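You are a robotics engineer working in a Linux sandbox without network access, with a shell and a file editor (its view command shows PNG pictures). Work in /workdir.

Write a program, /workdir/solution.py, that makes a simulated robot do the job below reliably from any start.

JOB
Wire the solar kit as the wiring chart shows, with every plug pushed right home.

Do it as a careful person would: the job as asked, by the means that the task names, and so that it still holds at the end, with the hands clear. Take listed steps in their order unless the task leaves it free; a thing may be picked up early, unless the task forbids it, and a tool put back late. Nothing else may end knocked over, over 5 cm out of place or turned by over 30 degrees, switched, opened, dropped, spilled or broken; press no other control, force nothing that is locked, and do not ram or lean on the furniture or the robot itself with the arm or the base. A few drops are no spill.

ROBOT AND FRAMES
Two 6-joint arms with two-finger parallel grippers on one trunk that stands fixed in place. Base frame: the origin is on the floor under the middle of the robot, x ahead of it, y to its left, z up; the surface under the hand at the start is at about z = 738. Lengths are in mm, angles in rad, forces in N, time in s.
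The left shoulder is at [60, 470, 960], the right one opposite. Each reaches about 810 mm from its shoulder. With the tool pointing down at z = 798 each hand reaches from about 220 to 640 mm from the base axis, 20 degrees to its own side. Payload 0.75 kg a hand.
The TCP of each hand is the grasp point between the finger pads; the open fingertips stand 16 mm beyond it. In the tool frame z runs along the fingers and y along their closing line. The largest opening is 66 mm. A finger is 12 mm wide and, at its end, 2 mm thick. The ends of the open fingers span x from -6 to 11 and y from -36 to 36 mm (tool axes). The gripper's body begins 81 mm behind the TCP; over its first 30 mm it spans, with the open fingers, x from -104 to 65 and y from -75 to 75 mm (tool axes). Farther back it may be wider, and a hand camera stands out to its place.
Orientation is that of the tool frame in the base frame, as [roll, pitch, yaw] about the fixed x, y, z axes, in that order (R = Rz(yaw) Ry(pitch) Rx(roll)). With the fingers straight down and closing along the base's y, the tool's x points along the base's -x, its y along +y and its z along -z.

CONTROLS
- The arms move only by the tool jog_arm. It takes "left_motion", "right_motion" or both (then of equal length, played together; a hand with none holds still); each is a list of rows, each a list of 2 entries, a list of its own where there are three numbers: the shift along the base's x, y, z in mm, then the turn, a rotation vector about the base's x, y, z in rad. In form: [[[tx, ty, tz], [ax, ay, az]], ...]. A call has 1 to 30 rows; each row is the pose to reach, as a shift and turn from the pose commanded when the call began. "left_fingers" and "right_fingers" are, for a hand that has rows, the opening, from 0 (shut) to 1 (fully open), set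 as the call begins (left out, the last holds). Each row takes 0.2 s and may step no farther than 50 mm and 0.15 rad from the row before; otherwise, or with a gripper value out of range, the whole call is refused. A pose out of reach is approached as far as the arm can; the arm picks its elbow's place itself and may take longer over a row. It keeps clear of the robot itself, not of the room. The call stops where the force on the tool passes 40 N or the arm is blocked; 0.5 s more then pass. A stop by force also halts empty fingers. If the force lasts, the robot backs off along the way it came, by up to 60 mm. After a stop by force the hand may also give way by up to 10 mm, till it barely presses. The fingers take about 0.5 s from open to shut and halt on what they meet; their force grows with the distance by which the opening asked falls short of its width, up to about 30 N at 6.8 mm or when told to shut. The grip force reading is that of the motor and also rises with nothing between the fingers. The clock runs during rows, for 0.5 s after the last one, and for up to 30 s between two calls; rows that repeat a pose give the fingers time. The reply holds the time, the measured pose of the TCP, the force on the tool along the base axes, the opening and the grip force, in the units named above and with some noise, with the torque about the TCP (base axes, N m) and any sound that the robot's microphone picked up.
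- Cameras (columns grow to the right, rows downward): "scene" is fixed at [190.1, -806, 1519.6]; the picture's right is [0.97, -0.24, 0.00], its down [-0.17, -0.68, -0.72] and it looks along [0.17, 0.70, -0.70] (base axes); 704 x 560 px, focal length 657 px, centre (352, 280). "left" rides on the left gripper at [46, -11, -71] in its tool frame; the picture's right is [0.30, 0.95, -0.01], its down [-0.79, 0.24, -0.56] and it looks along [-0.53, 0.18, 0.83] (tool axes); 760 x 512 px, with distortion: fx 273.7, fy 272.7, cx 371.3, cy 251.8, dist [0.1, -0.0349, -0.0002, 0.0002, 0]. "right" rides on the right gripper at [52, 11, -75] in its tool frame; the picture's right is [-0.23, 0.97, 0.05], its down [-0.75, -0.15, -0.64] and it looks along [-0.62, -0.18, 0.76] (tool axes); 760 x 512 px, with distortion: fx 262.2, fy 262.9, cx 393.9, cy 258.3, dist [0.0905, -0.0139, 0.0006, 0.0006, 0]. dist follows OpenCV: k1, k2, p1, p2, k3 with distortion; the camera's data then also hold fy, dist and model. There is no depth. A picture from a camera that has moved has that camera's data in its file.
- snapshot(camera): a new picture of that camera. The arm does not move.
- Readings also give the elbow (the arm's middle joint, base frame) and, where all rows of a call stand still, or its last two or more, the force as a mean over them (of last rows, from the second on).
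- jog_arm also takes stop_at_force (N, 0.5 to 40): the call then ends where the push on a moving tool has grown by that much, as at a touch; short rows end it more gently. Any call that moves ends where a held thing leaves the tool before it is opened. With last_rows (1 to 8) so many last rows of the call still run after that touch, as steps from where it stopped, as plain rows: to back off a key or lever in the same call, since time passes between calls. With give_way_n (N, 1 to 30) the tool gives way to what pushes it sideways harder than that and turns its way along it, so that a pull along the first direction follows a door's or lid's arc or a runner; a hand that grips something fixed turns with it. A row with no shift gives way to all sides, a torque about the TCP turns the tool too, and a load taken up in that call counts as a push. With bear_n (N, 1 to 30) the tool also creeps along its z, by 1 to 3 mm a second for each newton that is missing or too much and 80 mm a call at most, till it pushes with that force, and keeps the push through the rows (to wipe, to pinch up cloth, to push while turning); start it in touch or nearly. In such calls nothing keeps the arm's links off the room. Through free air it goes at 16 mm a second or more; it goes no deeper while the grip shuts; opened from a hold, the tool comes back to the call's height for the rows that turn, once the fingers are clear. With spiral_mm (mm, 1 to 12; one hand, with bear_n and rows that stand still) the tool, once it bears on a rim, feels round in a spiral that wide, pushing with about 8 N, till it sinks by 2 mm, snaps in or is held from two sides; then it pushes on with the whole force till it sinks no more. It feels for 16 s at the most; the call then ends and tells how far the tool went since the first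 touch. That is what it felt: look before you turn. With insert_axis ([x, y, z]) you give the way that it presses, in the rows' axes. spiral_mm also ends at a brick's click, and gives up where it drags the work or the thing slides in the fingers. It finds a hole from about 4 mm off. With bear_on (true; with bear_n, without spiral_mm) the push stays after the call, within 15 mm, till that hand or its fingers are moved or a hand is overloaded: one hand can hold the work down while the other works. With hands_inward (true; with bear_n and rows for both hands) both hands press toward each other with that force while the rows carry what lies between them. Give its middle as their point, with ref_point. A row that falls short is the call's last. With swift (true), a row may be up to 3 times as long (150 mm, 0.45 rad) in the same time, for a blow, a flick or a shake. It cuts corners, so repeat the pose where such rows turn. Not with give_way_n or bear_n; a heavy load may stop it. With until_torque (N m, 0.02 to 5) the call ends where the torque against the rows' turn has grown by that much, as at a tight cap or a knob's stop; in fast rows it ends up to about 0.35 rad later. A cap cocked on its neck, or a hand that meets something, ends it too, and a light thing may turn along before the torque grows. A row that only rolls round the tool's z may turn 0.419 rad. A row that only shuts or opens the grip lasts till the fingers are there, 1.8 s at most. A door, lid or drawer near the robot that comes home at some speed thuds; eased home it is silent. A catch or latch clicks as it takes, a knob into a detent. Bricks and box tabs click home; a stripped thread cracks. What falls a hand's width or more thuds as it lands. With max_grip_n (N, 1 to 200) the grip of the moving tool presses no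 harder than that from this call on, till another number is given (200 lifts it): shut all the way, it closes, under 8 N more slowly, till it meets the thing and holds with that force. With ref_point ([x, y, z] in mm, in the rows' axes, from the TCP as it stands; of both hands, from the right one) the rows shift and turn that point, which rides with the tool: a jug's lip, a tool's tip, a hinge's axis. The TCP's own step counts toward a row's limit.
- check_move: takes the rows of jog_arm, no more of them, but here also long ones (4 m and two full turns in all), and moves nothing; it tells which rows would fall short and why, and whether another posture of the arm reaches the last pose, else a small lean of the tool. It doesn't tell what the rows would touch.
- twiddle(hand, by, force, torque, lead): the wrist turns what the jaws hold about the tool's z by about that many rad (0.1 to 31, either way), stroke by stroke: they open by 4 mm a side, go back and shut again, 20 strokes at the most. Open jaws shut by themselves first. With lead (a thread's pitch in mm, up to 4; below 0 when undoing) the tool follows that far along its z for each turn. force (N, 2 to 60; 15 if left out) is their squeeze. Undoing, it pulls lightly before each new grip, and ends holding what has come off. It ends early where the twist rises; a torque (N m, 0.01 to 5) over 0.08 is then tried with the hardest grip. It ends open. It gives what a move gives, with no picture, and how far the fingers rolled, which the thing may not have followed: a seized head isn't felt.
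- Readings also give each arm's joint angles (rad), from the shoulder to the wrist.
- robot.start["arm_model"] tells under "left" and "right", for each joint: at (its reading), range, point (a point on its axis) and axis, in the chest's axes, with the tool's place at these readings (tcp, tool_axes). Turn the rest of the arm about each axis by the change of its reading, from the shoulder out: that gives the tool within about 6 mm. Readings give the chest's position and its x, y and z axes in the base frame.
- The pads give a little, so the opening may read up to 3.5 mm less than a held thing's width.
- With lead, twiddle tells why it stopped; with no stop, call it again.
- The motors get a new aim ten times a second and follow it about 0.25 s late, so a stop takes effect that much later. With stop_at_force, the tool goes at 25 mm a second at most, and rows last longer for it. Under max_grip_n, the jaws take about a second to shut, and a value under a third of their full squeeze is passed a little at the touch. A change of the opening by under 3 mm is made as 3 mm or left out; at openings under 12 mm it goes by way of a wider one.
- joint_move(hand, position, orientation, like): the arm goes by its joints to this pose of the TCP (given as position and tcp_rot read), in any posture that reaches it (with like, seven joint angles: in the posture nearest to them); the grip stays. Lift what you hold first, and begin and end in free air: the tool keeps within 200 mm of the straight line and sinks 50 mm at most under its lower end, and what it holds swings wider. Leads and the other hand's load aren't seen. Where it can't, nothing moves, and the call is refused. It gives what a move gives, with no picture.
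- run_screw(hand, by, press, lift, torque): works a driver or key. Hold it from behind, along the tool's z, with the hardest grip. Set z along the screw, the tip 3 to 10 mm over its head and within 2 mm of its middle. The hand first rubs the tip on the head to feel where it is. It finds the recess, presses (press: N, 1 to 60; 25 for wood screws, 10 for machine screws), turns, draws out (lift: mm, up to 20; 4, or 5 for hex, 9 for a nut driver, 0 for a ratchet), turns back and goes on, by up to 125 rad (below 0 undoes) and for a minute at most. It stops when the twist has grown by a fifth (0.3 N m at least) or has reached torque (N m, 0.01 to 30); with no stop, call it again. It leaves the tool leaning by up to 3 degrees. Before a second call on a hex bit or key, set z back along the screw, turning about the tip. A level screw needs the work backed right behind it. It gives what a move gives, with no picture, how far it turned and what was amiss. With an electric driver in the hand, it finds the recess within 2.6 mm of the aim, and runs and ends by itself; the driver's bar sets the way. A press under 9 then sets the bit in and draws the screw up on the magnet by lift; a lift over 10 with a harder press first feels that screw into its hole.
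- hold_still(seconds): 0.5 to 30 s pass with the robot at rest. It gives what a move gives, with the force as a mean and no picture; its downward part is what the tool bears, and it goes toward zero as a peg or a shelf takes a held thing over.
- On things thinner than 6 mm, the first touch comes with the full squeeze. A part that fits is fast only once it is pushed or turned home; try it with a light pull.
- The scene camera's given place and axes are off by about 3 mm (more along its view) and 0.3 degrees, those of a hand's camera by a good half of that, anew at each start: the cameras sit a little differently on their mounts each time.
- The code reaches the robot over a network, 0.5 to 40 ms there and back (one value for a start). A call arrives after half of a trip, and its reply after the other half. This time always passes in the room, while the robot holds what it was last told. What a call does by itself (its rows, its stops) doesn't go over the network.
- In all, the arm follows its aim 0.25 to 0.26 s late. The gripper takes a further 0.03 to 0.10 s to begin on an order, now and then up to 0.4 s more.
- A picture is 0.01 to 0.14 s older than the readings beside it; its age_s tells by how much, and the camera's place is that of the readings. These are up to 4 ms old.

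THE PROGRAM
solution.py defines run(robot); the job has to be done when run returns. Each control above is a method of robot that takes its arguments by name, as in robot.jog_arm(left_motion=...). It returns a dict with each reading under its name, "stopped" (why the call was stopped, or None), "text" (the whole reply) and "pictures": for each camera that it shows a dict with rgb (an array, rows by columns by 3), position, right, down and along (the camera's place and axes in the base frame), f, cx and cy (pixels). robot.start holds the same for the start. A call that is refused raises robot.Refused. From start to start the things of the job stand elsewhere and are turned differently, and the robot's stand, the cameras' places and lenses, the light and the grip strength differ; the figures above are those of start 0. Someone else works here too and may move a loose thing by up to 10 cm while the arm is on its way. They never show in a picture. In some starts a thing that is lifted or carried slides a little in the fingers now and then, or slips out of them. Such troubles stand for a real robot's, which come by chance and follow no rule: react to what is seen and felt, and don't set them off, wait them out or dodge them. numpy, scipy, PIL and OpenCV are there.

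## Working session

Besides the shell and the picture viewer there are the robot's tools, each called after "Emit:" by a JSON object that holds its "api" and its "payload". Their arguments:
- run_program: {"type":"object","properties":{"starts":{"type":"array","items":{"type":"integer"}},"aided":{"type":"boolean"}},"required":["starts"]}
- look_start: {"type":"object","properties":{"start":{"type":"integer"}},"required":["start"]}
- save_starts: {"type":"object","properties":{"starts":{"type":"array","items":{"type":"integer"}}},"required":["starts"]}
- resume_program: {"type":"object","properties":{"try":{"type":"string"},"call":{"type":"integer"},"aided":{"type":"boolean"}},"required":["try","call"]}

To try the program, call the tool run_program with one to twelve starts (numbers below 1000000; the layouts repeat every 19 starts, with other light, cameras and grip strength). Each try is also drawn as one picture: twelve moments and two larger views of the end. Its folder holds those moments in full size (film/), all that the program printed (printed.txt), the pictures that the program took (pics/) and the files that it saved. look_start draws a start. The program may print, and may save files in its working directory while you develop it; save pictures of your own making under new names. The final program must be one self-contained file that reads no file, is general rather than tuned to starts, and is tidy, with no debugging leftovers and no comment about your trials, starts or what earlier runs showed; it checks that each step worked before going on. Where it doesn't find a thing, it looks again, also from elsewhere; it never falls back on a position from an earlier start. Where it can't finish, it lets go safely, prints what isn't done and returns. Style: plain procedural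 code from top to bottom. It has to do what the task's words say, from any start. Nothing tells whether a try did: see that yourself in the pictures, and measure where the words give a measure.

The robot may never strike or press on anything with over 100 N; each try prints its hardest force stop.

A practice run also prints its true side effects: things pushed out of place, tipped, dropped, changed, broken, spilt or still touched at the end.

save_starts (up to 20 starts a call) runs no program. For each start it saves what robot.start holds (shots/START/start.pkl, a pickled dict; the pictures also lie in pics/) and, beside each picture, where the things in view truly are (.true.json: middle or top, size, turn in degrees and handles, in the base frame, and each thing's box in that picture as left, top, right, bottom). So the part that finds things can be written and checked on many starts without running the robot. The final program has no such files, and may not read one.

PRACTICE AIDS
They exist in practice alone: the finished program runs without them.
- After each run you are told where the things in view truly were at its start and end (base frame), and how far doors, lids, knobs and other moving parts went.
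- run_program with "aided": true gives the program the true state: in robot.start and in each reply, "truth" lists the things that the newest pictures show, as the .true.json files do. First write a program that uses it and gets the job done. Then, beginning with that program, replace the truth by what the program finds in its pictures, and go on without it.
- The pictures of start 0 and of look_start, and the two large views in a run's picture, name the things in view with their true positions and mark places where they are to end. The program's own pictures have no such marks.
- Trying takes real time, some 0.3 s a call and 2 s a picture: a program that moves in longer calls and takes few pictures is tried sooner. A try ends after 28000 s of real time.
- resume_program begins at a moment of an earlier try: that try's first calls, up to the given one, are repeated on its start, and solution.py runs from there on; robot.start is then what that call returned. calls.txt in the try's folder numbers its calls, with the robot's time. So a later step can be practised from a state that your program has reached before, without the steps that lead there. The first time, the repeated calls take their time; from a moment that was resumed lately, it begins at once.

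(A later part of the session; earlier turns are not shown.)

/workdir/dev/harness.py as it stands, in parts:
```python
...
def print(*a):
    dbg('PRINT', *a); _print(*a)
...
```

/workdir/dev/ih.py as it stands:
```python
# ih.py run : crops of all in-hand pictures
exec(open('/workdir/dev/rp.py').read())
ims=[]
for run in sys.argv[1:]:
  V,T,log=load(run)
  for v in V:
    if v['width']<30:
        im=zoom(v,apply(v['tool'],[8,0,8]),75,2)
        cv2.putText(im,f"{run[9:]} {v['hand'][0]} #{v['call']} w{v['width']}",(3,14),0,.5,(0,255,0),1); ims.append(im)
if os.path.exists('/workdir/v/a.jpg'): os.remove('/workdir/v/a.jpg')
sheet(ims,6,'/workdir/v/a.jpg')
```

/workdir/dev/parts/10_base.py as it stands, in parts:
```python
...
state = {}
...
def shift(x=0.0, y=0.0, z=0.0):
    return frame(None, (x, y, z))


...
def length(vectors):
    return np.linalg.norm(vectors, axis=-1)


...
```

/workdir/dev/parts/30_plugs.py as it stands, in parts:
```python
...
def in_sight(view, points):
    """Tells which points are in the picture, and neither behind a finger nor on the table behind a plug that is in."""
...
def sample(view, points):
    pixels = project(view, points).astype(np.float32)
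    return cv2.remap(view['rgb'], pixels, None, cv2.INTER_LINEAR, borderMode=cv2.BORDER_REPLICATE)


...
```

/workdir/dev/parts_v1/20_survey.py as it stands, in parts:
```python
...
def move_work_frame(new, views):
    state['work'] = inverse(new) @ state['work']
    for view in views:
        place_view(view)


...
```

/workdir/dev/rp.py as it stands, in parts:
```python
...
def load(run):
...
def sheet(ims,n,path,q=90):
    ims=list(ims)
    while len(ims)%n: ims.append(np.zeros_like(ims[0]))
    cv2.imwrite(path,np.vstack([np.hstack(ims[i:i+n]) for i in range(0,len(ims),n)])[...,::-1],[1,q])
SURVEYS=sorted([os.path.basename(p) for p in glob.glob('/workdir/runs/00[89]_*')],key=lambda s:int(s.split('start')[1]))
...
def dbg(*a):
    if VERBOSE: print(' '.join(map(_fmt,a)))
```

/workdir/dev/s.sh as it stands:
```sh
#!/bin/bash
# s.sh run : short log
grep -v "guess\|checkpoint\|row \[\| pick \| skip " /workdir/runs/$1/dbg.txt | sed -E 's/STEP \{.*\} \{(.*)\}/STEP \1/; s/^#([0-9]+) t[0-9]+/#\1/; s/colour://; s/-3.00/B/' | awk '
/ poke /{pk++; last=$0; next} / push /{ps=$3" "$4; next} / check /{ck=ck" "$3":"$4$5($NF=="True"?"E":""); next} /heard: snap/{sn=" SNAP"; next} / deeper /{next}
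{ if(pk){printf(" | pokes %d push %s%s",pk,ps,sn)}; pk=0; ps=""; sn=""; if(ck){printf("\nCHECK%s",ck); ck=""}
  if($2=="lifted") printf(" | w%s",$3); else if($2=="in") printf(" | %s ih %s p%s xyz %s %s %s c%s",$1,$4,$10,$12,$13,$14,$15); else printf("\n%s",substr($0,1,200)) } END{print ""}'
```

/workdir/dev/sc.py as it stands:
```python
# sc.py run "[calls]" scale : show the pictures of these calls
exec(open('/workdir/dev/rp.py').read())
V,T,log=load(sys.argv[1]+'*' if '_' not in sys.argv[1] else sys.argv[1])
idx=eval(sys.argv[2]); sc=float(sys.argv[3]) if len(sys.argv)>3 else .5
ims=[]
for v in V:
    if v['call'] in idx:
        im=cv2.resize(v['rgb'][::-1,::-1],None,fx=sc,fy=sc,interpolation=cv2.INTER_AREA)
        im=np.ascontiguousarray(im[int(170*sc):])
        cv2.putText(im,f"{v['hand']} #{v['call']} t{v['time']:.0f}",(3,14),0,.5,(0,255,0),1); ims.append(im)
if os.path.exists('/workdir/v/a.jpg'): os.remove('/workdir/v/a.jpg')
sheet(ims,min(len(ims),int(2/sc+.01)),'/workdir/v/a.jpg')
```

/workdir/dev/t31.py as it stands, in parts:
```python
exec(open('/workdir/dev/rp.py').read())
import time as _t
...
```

```bash
cd /workdir; dev/s.sh 021_start0 | head -22 | cut -c1-250; dev/s.sh 021_start1 | cut -c1-300; dev/s.sh 021_start2 | cut -c1-300
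```

```text
#53 TEXT [right hand out of reach, approached as far as the arm can: row 10 (row 10: the arm can't take that pose from this posture; short by 13.0 mm and 0.07 rad)]
#53 FOLLOW MISS [1.6 2.0 -17.8 -83.9 30.2 95.4]
#66 STEP white plug:(-28 -172 -20°) socket:3 grip:[right 45 B 0] | w13.10 | #74 ih [0.76 p0.2 xyz 1.7 0.3 -0.4] c1.00 | pokes 2 push 13 [9.0 SNAP
#91 STEP white plug:(-62 -266 -25°) grip:[right 40 B 0] spot:(-160 240 57°) | w13.10
#125 STEP white plug:(-162 240 74°) socket:1 grip:[left 45 B 0] | w13.10 | #133 ih [0.64 p-6.1 xyz -0.6 0.4 -0.5] c0.90 | pokes 2 push 20 [9.8 SNAP
#154 STEP red plug:(-93 -25 -19°) socket:7 grip:[right 45 B 0]
#156 PRINT Trying again: the plug is not there
#180 STEP 
CHECK 1:0.77[0.7 3:0.85[-0.3 5:0.31[3.5E 7:0.40[10.7E 4:0.24[2.9E 6:0.30[-2.6E 0:0.25[2.6E 2:0.26[2.4E
#206 STEP red plug:(-91 -25 -21°) socket:7 grip:[right 45 B 0] | w18.00
#213 FOLLOW MISS [4.5 -0.4 0.1 0.0 -0.5 0.5] | #215 ih [0.56 p-3.0 xyz 0.3 -0.3 0.2] c1.00
#216 TEXT [stopped in row 6 (right hand): the arm was blocked (hand on something outside); the commanded pose is now the measured one]
#216 PRINT Trying again: stopped in row 6 (right hand): the arm was blocked (hand on something outside); the commanded pose is now the measured one
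#222 TEXT [right hand out of reach, approached as far as the arm can: row 5 (row 5: the arm can't take that pose from this posture; short by 40.0 mm and 0.07 rad)]
#222 FOLLOW MISS [-44.4 -6.7 53.7 10.2 -80.6 -60.7]
#228 STEP red plug:(-82 -88 79°) socket:5 grip:[right 45 B 0]
#230 PRINT Trying again: the plug is not there
#236 STEP red plug:(-62 -274 2°) socket:7 grip:[right 45 B 0] | w18.00
#243 FOLLOW MISS [4.2 -0.6 0.1 -1.6 -0.9 1.2] | #245 ih [0.55 p0.7 xyz -0.4 -0.7 1.0] c1.00
#246 TEXT [stopped in row 6 (right hand): the arm was blocked (hand on something outside); the commanded pose is now the measured one]
#246 PRINT Trying again: stopped in row 6 (right hand): the arm was blocked (hand on something outside); the commanded pose is now the measured one

#53 TEXT [right hand out of reach, approached as far as the arm can: row 10 (row 10: the arm can't take that pose from this posture; short by 14.0 mm and 0.07 rad)]
#53 FOLLOW MISS [1.4 1.6 -16.5 -78.8 24.4 89.1]
#66 STEP white plug:(-63 -401 -18°) grip:[right 45 B 0] spot:(-140 60 0°) | w13.10
#82 STEP white plug:(-143 80 65°) socket:3 grip:[left 35 B 0] | w13.10 | #90 ih [0.68 p-0.5 xyz -0.3 -0.3 0.5] c1.00 | pokes 2 push 20 [8.9 SNAP
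#109 STEP white plug:(-16 -274 -45°) grip:[right 45 B 0.40] spot:(-140 60 0°) | w13.10
#125 STEP white plug:(-141 59 4°) socket:1 grip:[left 45 B 0] | w13.10 | #133 ih [0.66 p-4.0 xyz -2.0 -0.4 -0.4] c0.97
#134 TEXT [left hand out of reach, approached as far as the arm can: row 7 (row 7: the arm can't take that pose from this posture; short by 17.0 mm and 0.087 rad)]
#134 FOLLOW MISS [1.0 -6.4 -0.6 104.5 -26.9 -102.2]
#135 REFUSED joint_move it found no way there; nothing moved
#135 PRINT Trying again: it found no way there; nothing moved
#136 REFUSED jog_arm row 1 steps farther than a row can; nothing moved
#137 TEXT [heard: thud]
#142 STEP white plug:(-116 98 24°) socket:1 grip:[left 45 B 0] | w13.10 | #150 ih [0.63 p-0.7 xyz -1.0 -0.4 0.0] c0.99 | pokes 2 push 17 [8.7 SNAP
#169 STEP red plug:(-149 -169 18°) socket:7 grip:[right 45 B 0] | w18.10 | #177 ih [0.71 p1.5 xyz -0.4 0.8 0.4] c0.89 | pokes 3 push 13 [8.6 SNAP
#198 STEP red plug:(-187 -91 106°) socket:5 grip:[right 45 B 0] | w18.10 | #206 ih [0.74 p1.0 xyz -0.9 1.1 0.5] c0.80 | pokes 4 push 17 [9.3 SNAP
#231 STEP blue plug:(-158 400 -41°) socket:4 grip:[left 45 B 0] | w13.10 | #239 ih [0.80 p-3.9 xyz -0.6 -0.5 0.3] c0.68 | pokes 2 push 13 [9.2 SNAP
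#257 STEP blue plug:(-186 293 150°) grip:[left -30 B 2.74] spot:(-160 -80 0°) | w13.10
#273 STEP blue plug:(-166 -80 23°) socket:6 grip:[right 45 B 0] | w13.10 | #281 ih [0.52 p12.6 xyz -0.1 -0.4 5.9] c0.59 | pokes 11 push 13 [7.2 SNAP
#327 STEP yellow plug:(-177 3 -7°) socket:2 grip:[left 45 B 0] | w13.10 | #335 ih [0.76 p-3.5 xyz -0.4 -0.8 0.1] c0.71 | pokes 2 push 17 [11.1 SNAP
#354 STEP yellow plug:(-150 112 -23°) socket:0 grip:[left 45 B 0] | w13.90 | #362 ih [0.60 p-26.6 xyz -1.3 -0.8 1.0] c0.98
#372 STEP yellow plug:(-139 301 3°) socket:0 grip:[left 45 B 0] | w13.10 | #380 ih [0.81 p-0.4 xyz -1.5 -0.7 0.3] c0.70 | pokes 2 push 17 [9.9 SNAP
CHECK 1:0.71[-0.1 3:0.83[-0.8 5:0.86[0.9 7:0.64[-1.0 4:0.85[-0.3 6:0.56[-1.5 0:0.85[-0.2 2:0.87[-0.6
#409 PRINT All eight plugs are home.

#65 STEP white plug:(-140 -368 -56°) socket:3 grip:[right 45 B 0] | w13.10 | #73 ih [0.65 p-0.9 xyz -0.6 0.5 0.7] c1.00 | pokes 3 push 13 [8.6 SNAP
#94 STEP white plug:(-40 -259 -48°) grip:[right 45 B 0] spot:(-140 220 23°) | w13.10
#110 STEP white plug:(-164 165 107°) grip:[left 0 B 0] spot:(-140 220 0°) | w13.10
#126 STEP white plug:(-145 212 64°) socket:1 grip:[left 45 B -0.40] | w13.40 | #134 ih [0.46 p0.8 xyz 1.8 -1.2 0.3] c0.88 | pokes 11 push 13 [7.3 SNAP
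#179 STEP red plug:(-122 -137 6°) socket:7 grip:[right 45 B 0] | w18.10 | #187 ih [0.59 p14.0 xyz -0.2 -0.0 -3.3] c0.79 | pokes 11 push  | #227 ih [0.62 p0.4 xyz 0.2 0.1 0.0] c0.75 | pokes 11 push 
#275 STEP red plug:(-122 -301 -1°) socket:7 grip:[right 45 B 0] | w18.10 | #283 ih [0.56 p14.6 xyz -0.3 -0.1 -3.1] c0.81 | pokes 11 push  | #323 ih [0.62 p-0.5 xyz 1.5 0.1 -0.1] c0.76 | pokes 11 push 
#373 STEP red plug:(-123 -162 7°) socket:7 grip:[right 45 B 0] | w18.10 | #381 ih [0.59 p1.6 xyz 0.4 0.5 -0.2] c0.81 | pokes 2 push 17 [9.9 SNAP
#400 STEP red plug:(-123 -93 73°) socket:5 grip:[right 45 B 0] | w18.10 | #408 ih [0.68 p-1.2 xyz 0.4 0.0 0.3] c0.80 | pokes 2 push 17 [8.9 SNAP
#427 STEP blue plug:(-170 320 -11°) grip:[left 35 B 0] spot:(-180 60 0°) | w13.10
#443 STEP blue plug:(-185 61 -11°) socket:4 grip:[right 45 B 0] | w13.10 | #451 ih [0.63 p0.2 xyz -0.6 0.5 1.3] c0.23
#461 STEP blue plug:(-153 -96 -13°) socket:4 grip:[right 45 B 0] | w13.10 | #469 ih [0.70 p-2.1 xyz -0.3 0.4 1.0] c0.66 | pokes 7 push 17 [7.7 SNAP
#503 STEP blue plug:(-110 229 61°) socket:6 grip:[right 45 B 0] | w13.10 | #511 ih [0.63 p1.3 xyz -0.0 0.1 -0.5] c0.66 | pokes 2 push 17 [9.5 SNAP
#530 STEP yellow plug:(-98 160 19°) socket:0 grip:[left 45 B 0] | w13.40
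#537 TEXT [stopped in row 8 (left hand): the arm was blocked; the commanded pose is now the measured one]
#537 PRINT Trying again: stopped in row 8 (left hand): the arm was blocked; the commanded pose is now the measured one
#547 STEP yellow plug:(-82 135 23°) socket:2 grip:[right 45 B 0] | w13.10 | #555 ih [0.76 p2.3 xyz -0.4 0.4 0.2] c0.71 | pokes 2 push 20 [9.7 SNAP
#575 STEP yellow plug:(-106 237 9°) socket:0 grip:[left 45 B 0.40] | w13.10
#582 FOLLOW MISS [7.5 -0.6 -0.6 -0.7 2.6 1.7]
#583 TEXT [stopped (left hand): the arm was blocked; the commanded pose is now the measured one]
#583 PRINT Trying again: stopped (left hand): the arm was blocked; the commanded pose is now the measured one
#593 STEP yellow plug:(-91 297 11°) socket:0 grip:[left 45 B 0] | w13.10 | #601 ih [0.85 p-7.0 xyz -1.1 0.4 -0.1] c0.80 | pokes 2 push 13 [8.0 SNAP
CHECK 1:0.74[-0.0 3:0.80[0.2 5:0.77[-1.9 7:0.54[-1.5 4:0.85[-0.7 6:0.72[-1.2 0:0.90[-1.1 2:0.83[0.0
#630 PRINT All eight plugs are home.
```

```bash
cd /workdir && python3 dev/ih.py 021_start0 021_start1 021_start2 && python3 -c "
import cv2
im=cv2.imread('/workdir/v/a.jpg'); print(im.shape); cv2.imwrite('/workdir/v/a.jpg',cv2.resize(im,None,fx=.8,fy=.8,interpolation=cv2.INTER_AREA))"
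```

```text
(1500, 1800, 3)
```

View /workdir/v/a.jpg

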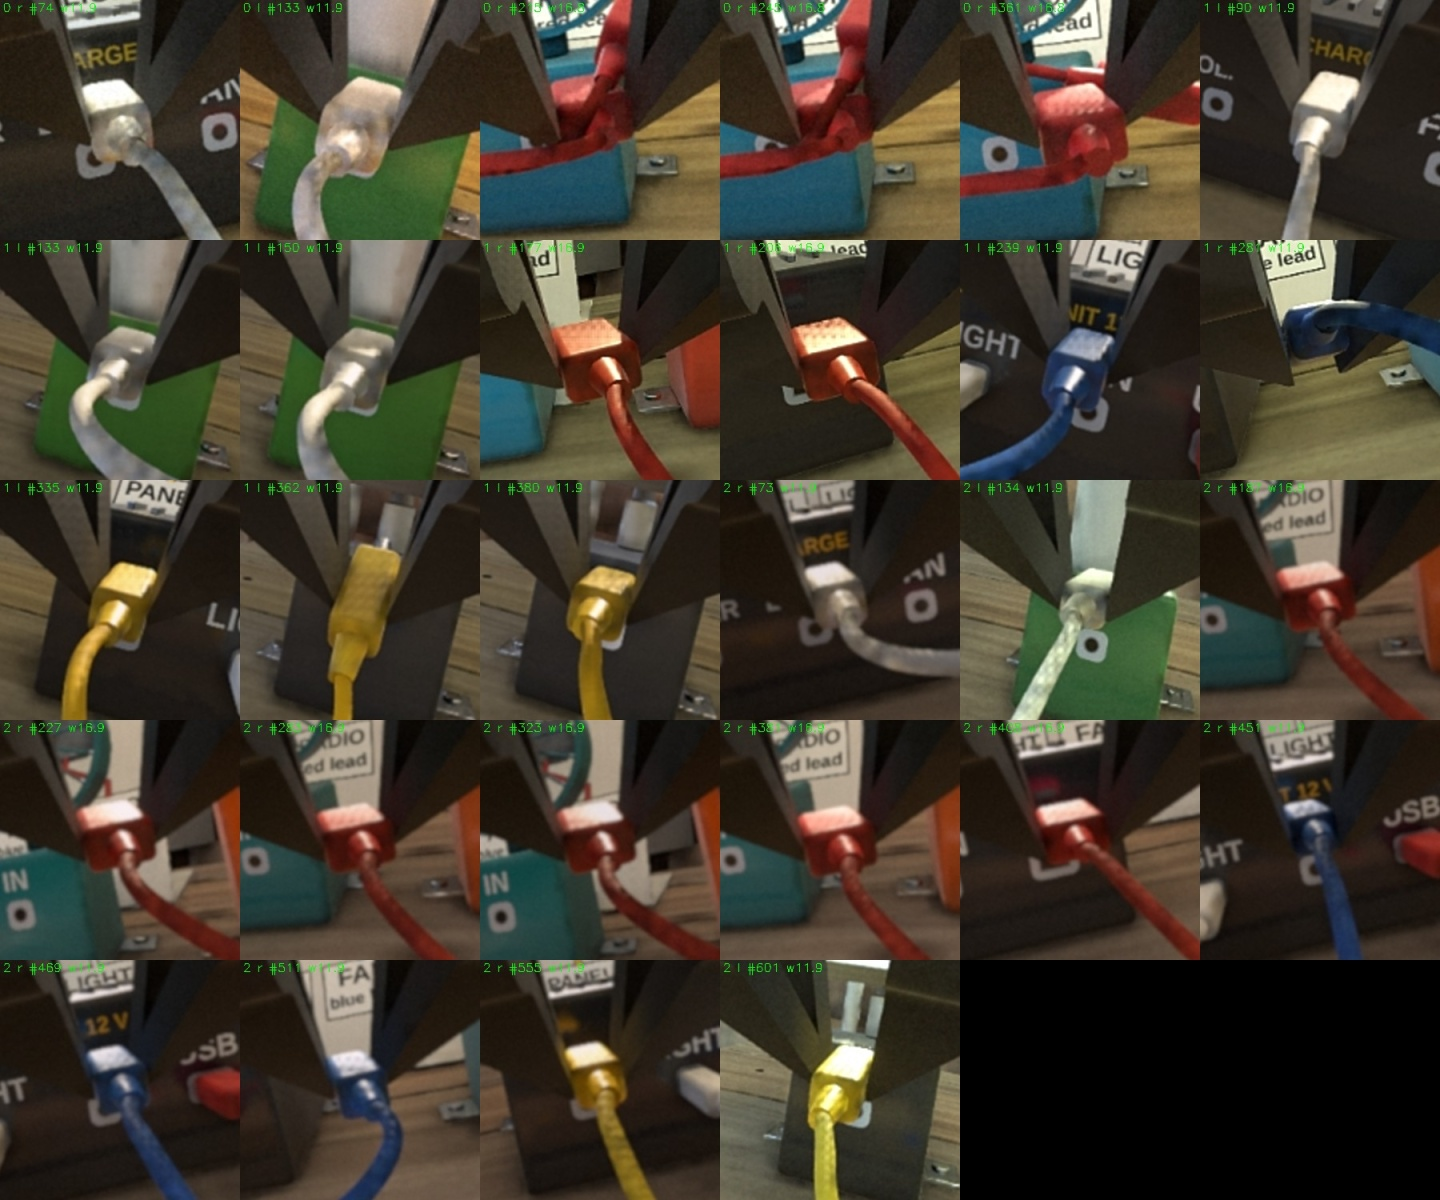

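```bash
cd /workdir && cat > dev/top.py <<'E'
# top.py run "[calls]" [scale]: top-down mosaics of the scans that end at these calls
exec(open('/workdir/dev/rp.py').read())
V,T,log=load(sys.argv[1]); state['plugged']=set()
steps=[int(l.split()[0][1:]) for l in open(f'/workdir/runs/{sys.argv[1]}/dbg.txt') if ' STEP ' in l]
idx=eval(sys.argv[2]); k=float(sys.argv[3]) if len(sys.argv)>3 else 1.4
x=np.arange(30,-310,-k); y=np.arange(490,-490,-k); grid=np.dstack(np.broadcast_arrays(x[:,None],y,4.0)); ims=[]
for c in idx:
    views=[v for v in V if v['call']<=c and v['pose'][2,3]>200][-3:]
    W=np.array([(in_sight(v,grid)+1e-6)/length(grid-v['pose'][:3,3])**2 for v in views])
    im=np.ascontiguousarray(np.take_along_axis(np.array([sample(v,grid) for v in views]),W.argmax(0)[None,...,None],0)[0])
    cv2.putText(im,f"#{c}",(3,im.shape[0]-4),0,.5,(0,255,0),1); ims.append(im)
sheet(ims,min(len(ims),2 if k>1.2 else 1),'/workdir/v/a.jpg')
E
python3 dev/top.py 021_start0 "[66,91,125,154,228,236]"
```

```text
(no output)
```

View /workdir/v/a.jpg

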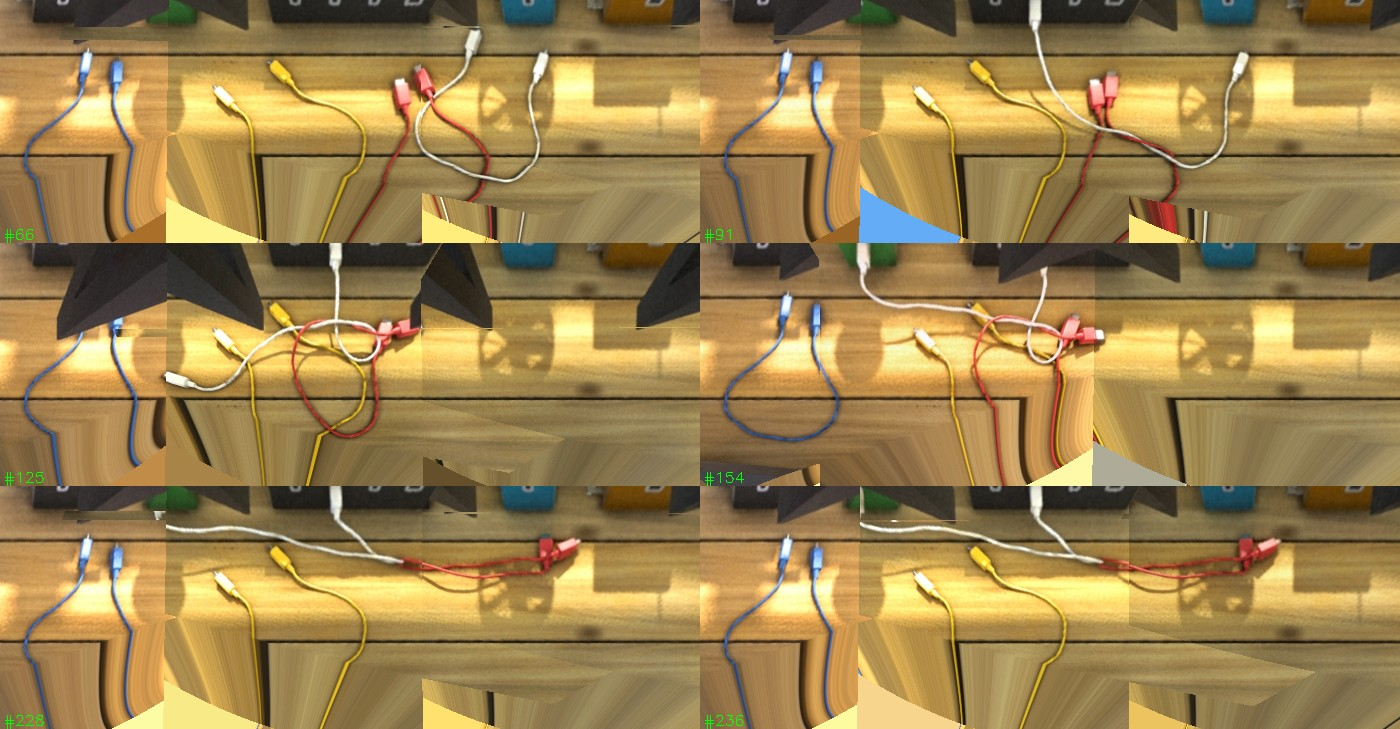

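```bash
cd /workdir && python3 dev/top.py 021_start2 "[65,110,179,427,530,547,575,593]"
```

```text
(no output)
```

View /workdir/v/a.jpg

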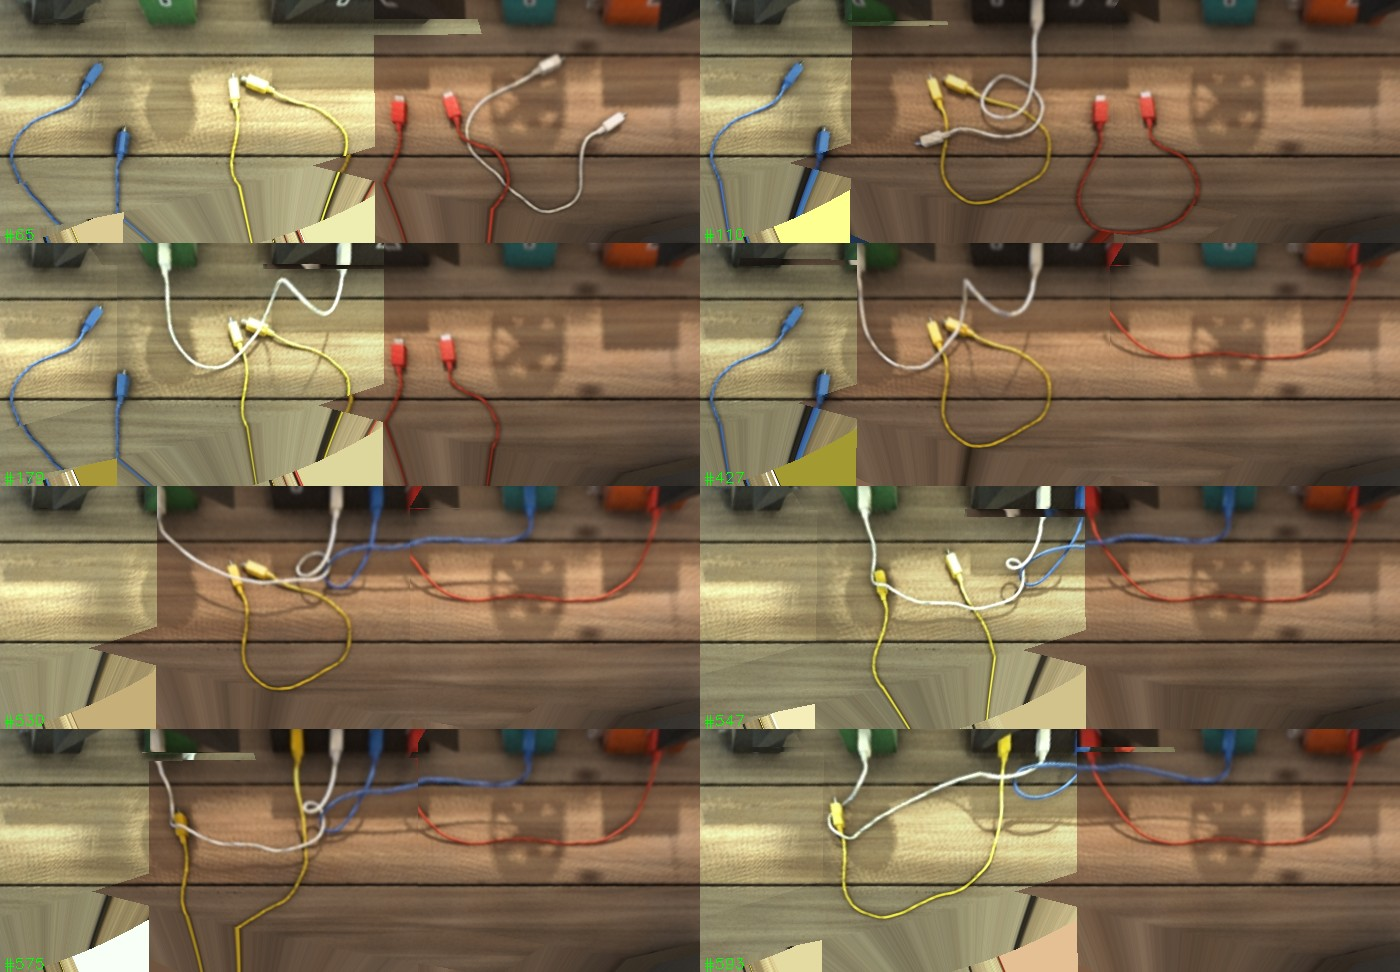

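```bash
cd /workdir && cat > dev/t32.py <<'E'
exec(open('/workdir/dev/rp.py').read())
k=2.0; ims=[]
x=np.arange(10,-380,-k); y=np.arange(520,-520,-k); grid=np.dstack(np.broadcast_arrays(x[:,None],y,3.0))
for r in SURVEYS:
    V,T,log=load(r); state['plugged']=set()
    move_work_frame(shift(y=state['sockets'][:,1].mean()),V)
    views=[v for v in V if v['pose'][2,3]>200]
    W=np.array([(in_sight(v,grid)+1e-6)/length(grid-v['pose'][:3,3])**2 for v in views])
    im=np.ascontiguousarray(np.take_along_axis(np.array([sample(v,grid) for v in views]),W.argmax(0)[None,...,None],0)[0])
    im[W.max(0)<1e-9]=0
    cv2.putText(im,r[9:],(3,im.shape[0]-4),0,.6,(0,255,0),2); ims.append(im)
sheet(ims,3,'/workdir/v/a.jpg')
E
python3 dev/t32.py
```

```text
(no output)
```

View /workdir/v/a.jpg

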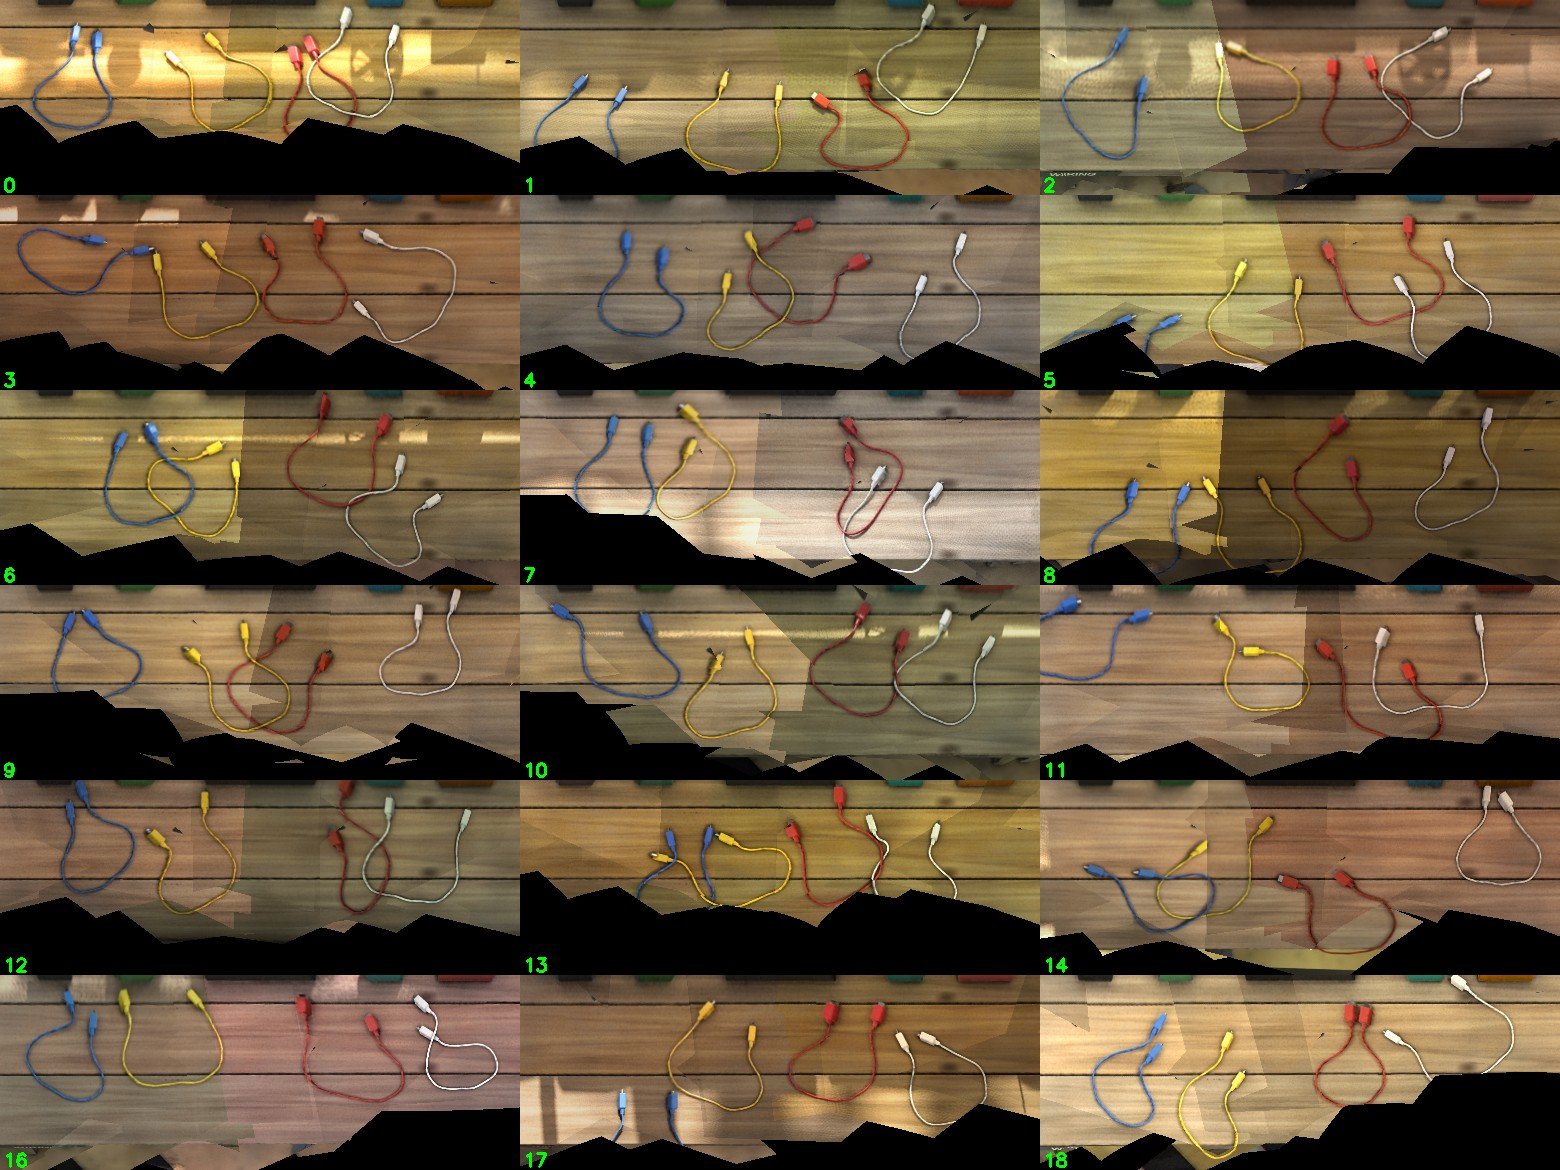

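```bash
cd /workdir && grep -B6 "not there" runs/021_start0/dbg.txt | grep "guess red" | sed -n '1,3p;40,46p' | cut -c1-150; dev/s.sh 021_start0 | tail -5; python3 dev/sc.py 021_start0 "[156,230]+list(range(895,910))" 0.6
```

```text
#156 t230 guess red (-99 -57 144°) [0.32 0.25 0.33 0.27] {blue:0.00 red:0.09 yellow:0.69 white:0.00} (-109 -53 141°)
#156 t230 guess red (-84 -30 72°) [0.49 0.45 0.48 0.44] {blue:0.00 red:0.71 yellow:0.06 white:0.06} (-90 -31 65°)
#156 t230 guess red (-74 7 60°) [0.40 0.36 0.43 0.40] {blue:0.00 red:0.08 yellow:0.79 white:0.01} (-79 14 -119°)
#455 t721 guess red (-61 -124 -60°) [0.39 0.30 0.40 0.29] {blue:0.00 red:0.28 yellow:0.28 white:0.03} (-56 -119 -69°)
#476 t759 guess red (-68 -136 120°) [0.39 0.34 0.37 0.33] {blue:0.00 red:0.17 yellow:0.41 white:0.29} (-71 -134 120°)
#476 t759 guess red (-80 -86 108°) [0.39 0.39 0.40 0.40] {blue:0.00 red:0.03 yellow:0.70 white:0.02} (-81 -83 105°)
#476 t759 guess red (-50 -164 -72°) [0.33 0.28 0.31 0.33] {blue:0.00 red:0.45 yellow:0.30 white:0.01} (-54 -162 -73°)
#476 t759 guess red (-61 -125 -60°) [0.39 0.31 0.38 0.29] {blue:0.00 red:0.29 yellow:0.28 white:0.03} (-56 -120 -63°)
#497 t798 guess red (-80 -88 108°) [0.39 0.34 0.39 0.40] {blue:0.00 red:0.05 yellow:0.69 white:0.00} (-81 -85 109°)
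#497 t798 guess red (-58 -169 -84°) [0.32 0.28 0.33 0.29] {blue:0.00 red:0.22 yellow:0.51 white:0.00} (-58 -170 -77°)
#870 PRINT Trying again: the plug is not there
CHECK 1:0.84[-0.6 3:0.84[-1.3 5:0.29[4.8E 7:0.81[0.3 4:0.24[2.3E 6:0.31[-3.0E 0:0.24[3.3E 2:0.25[4.5E
#903 STEP red plug:(-111 -126 -10°) socket:5 grip:[right 45 B 0]
#905 PRINT Trying again: the plug is not there
#910 PRINT Not done: no plug is home in panel, SOLAR, FAN, USB, fan
```

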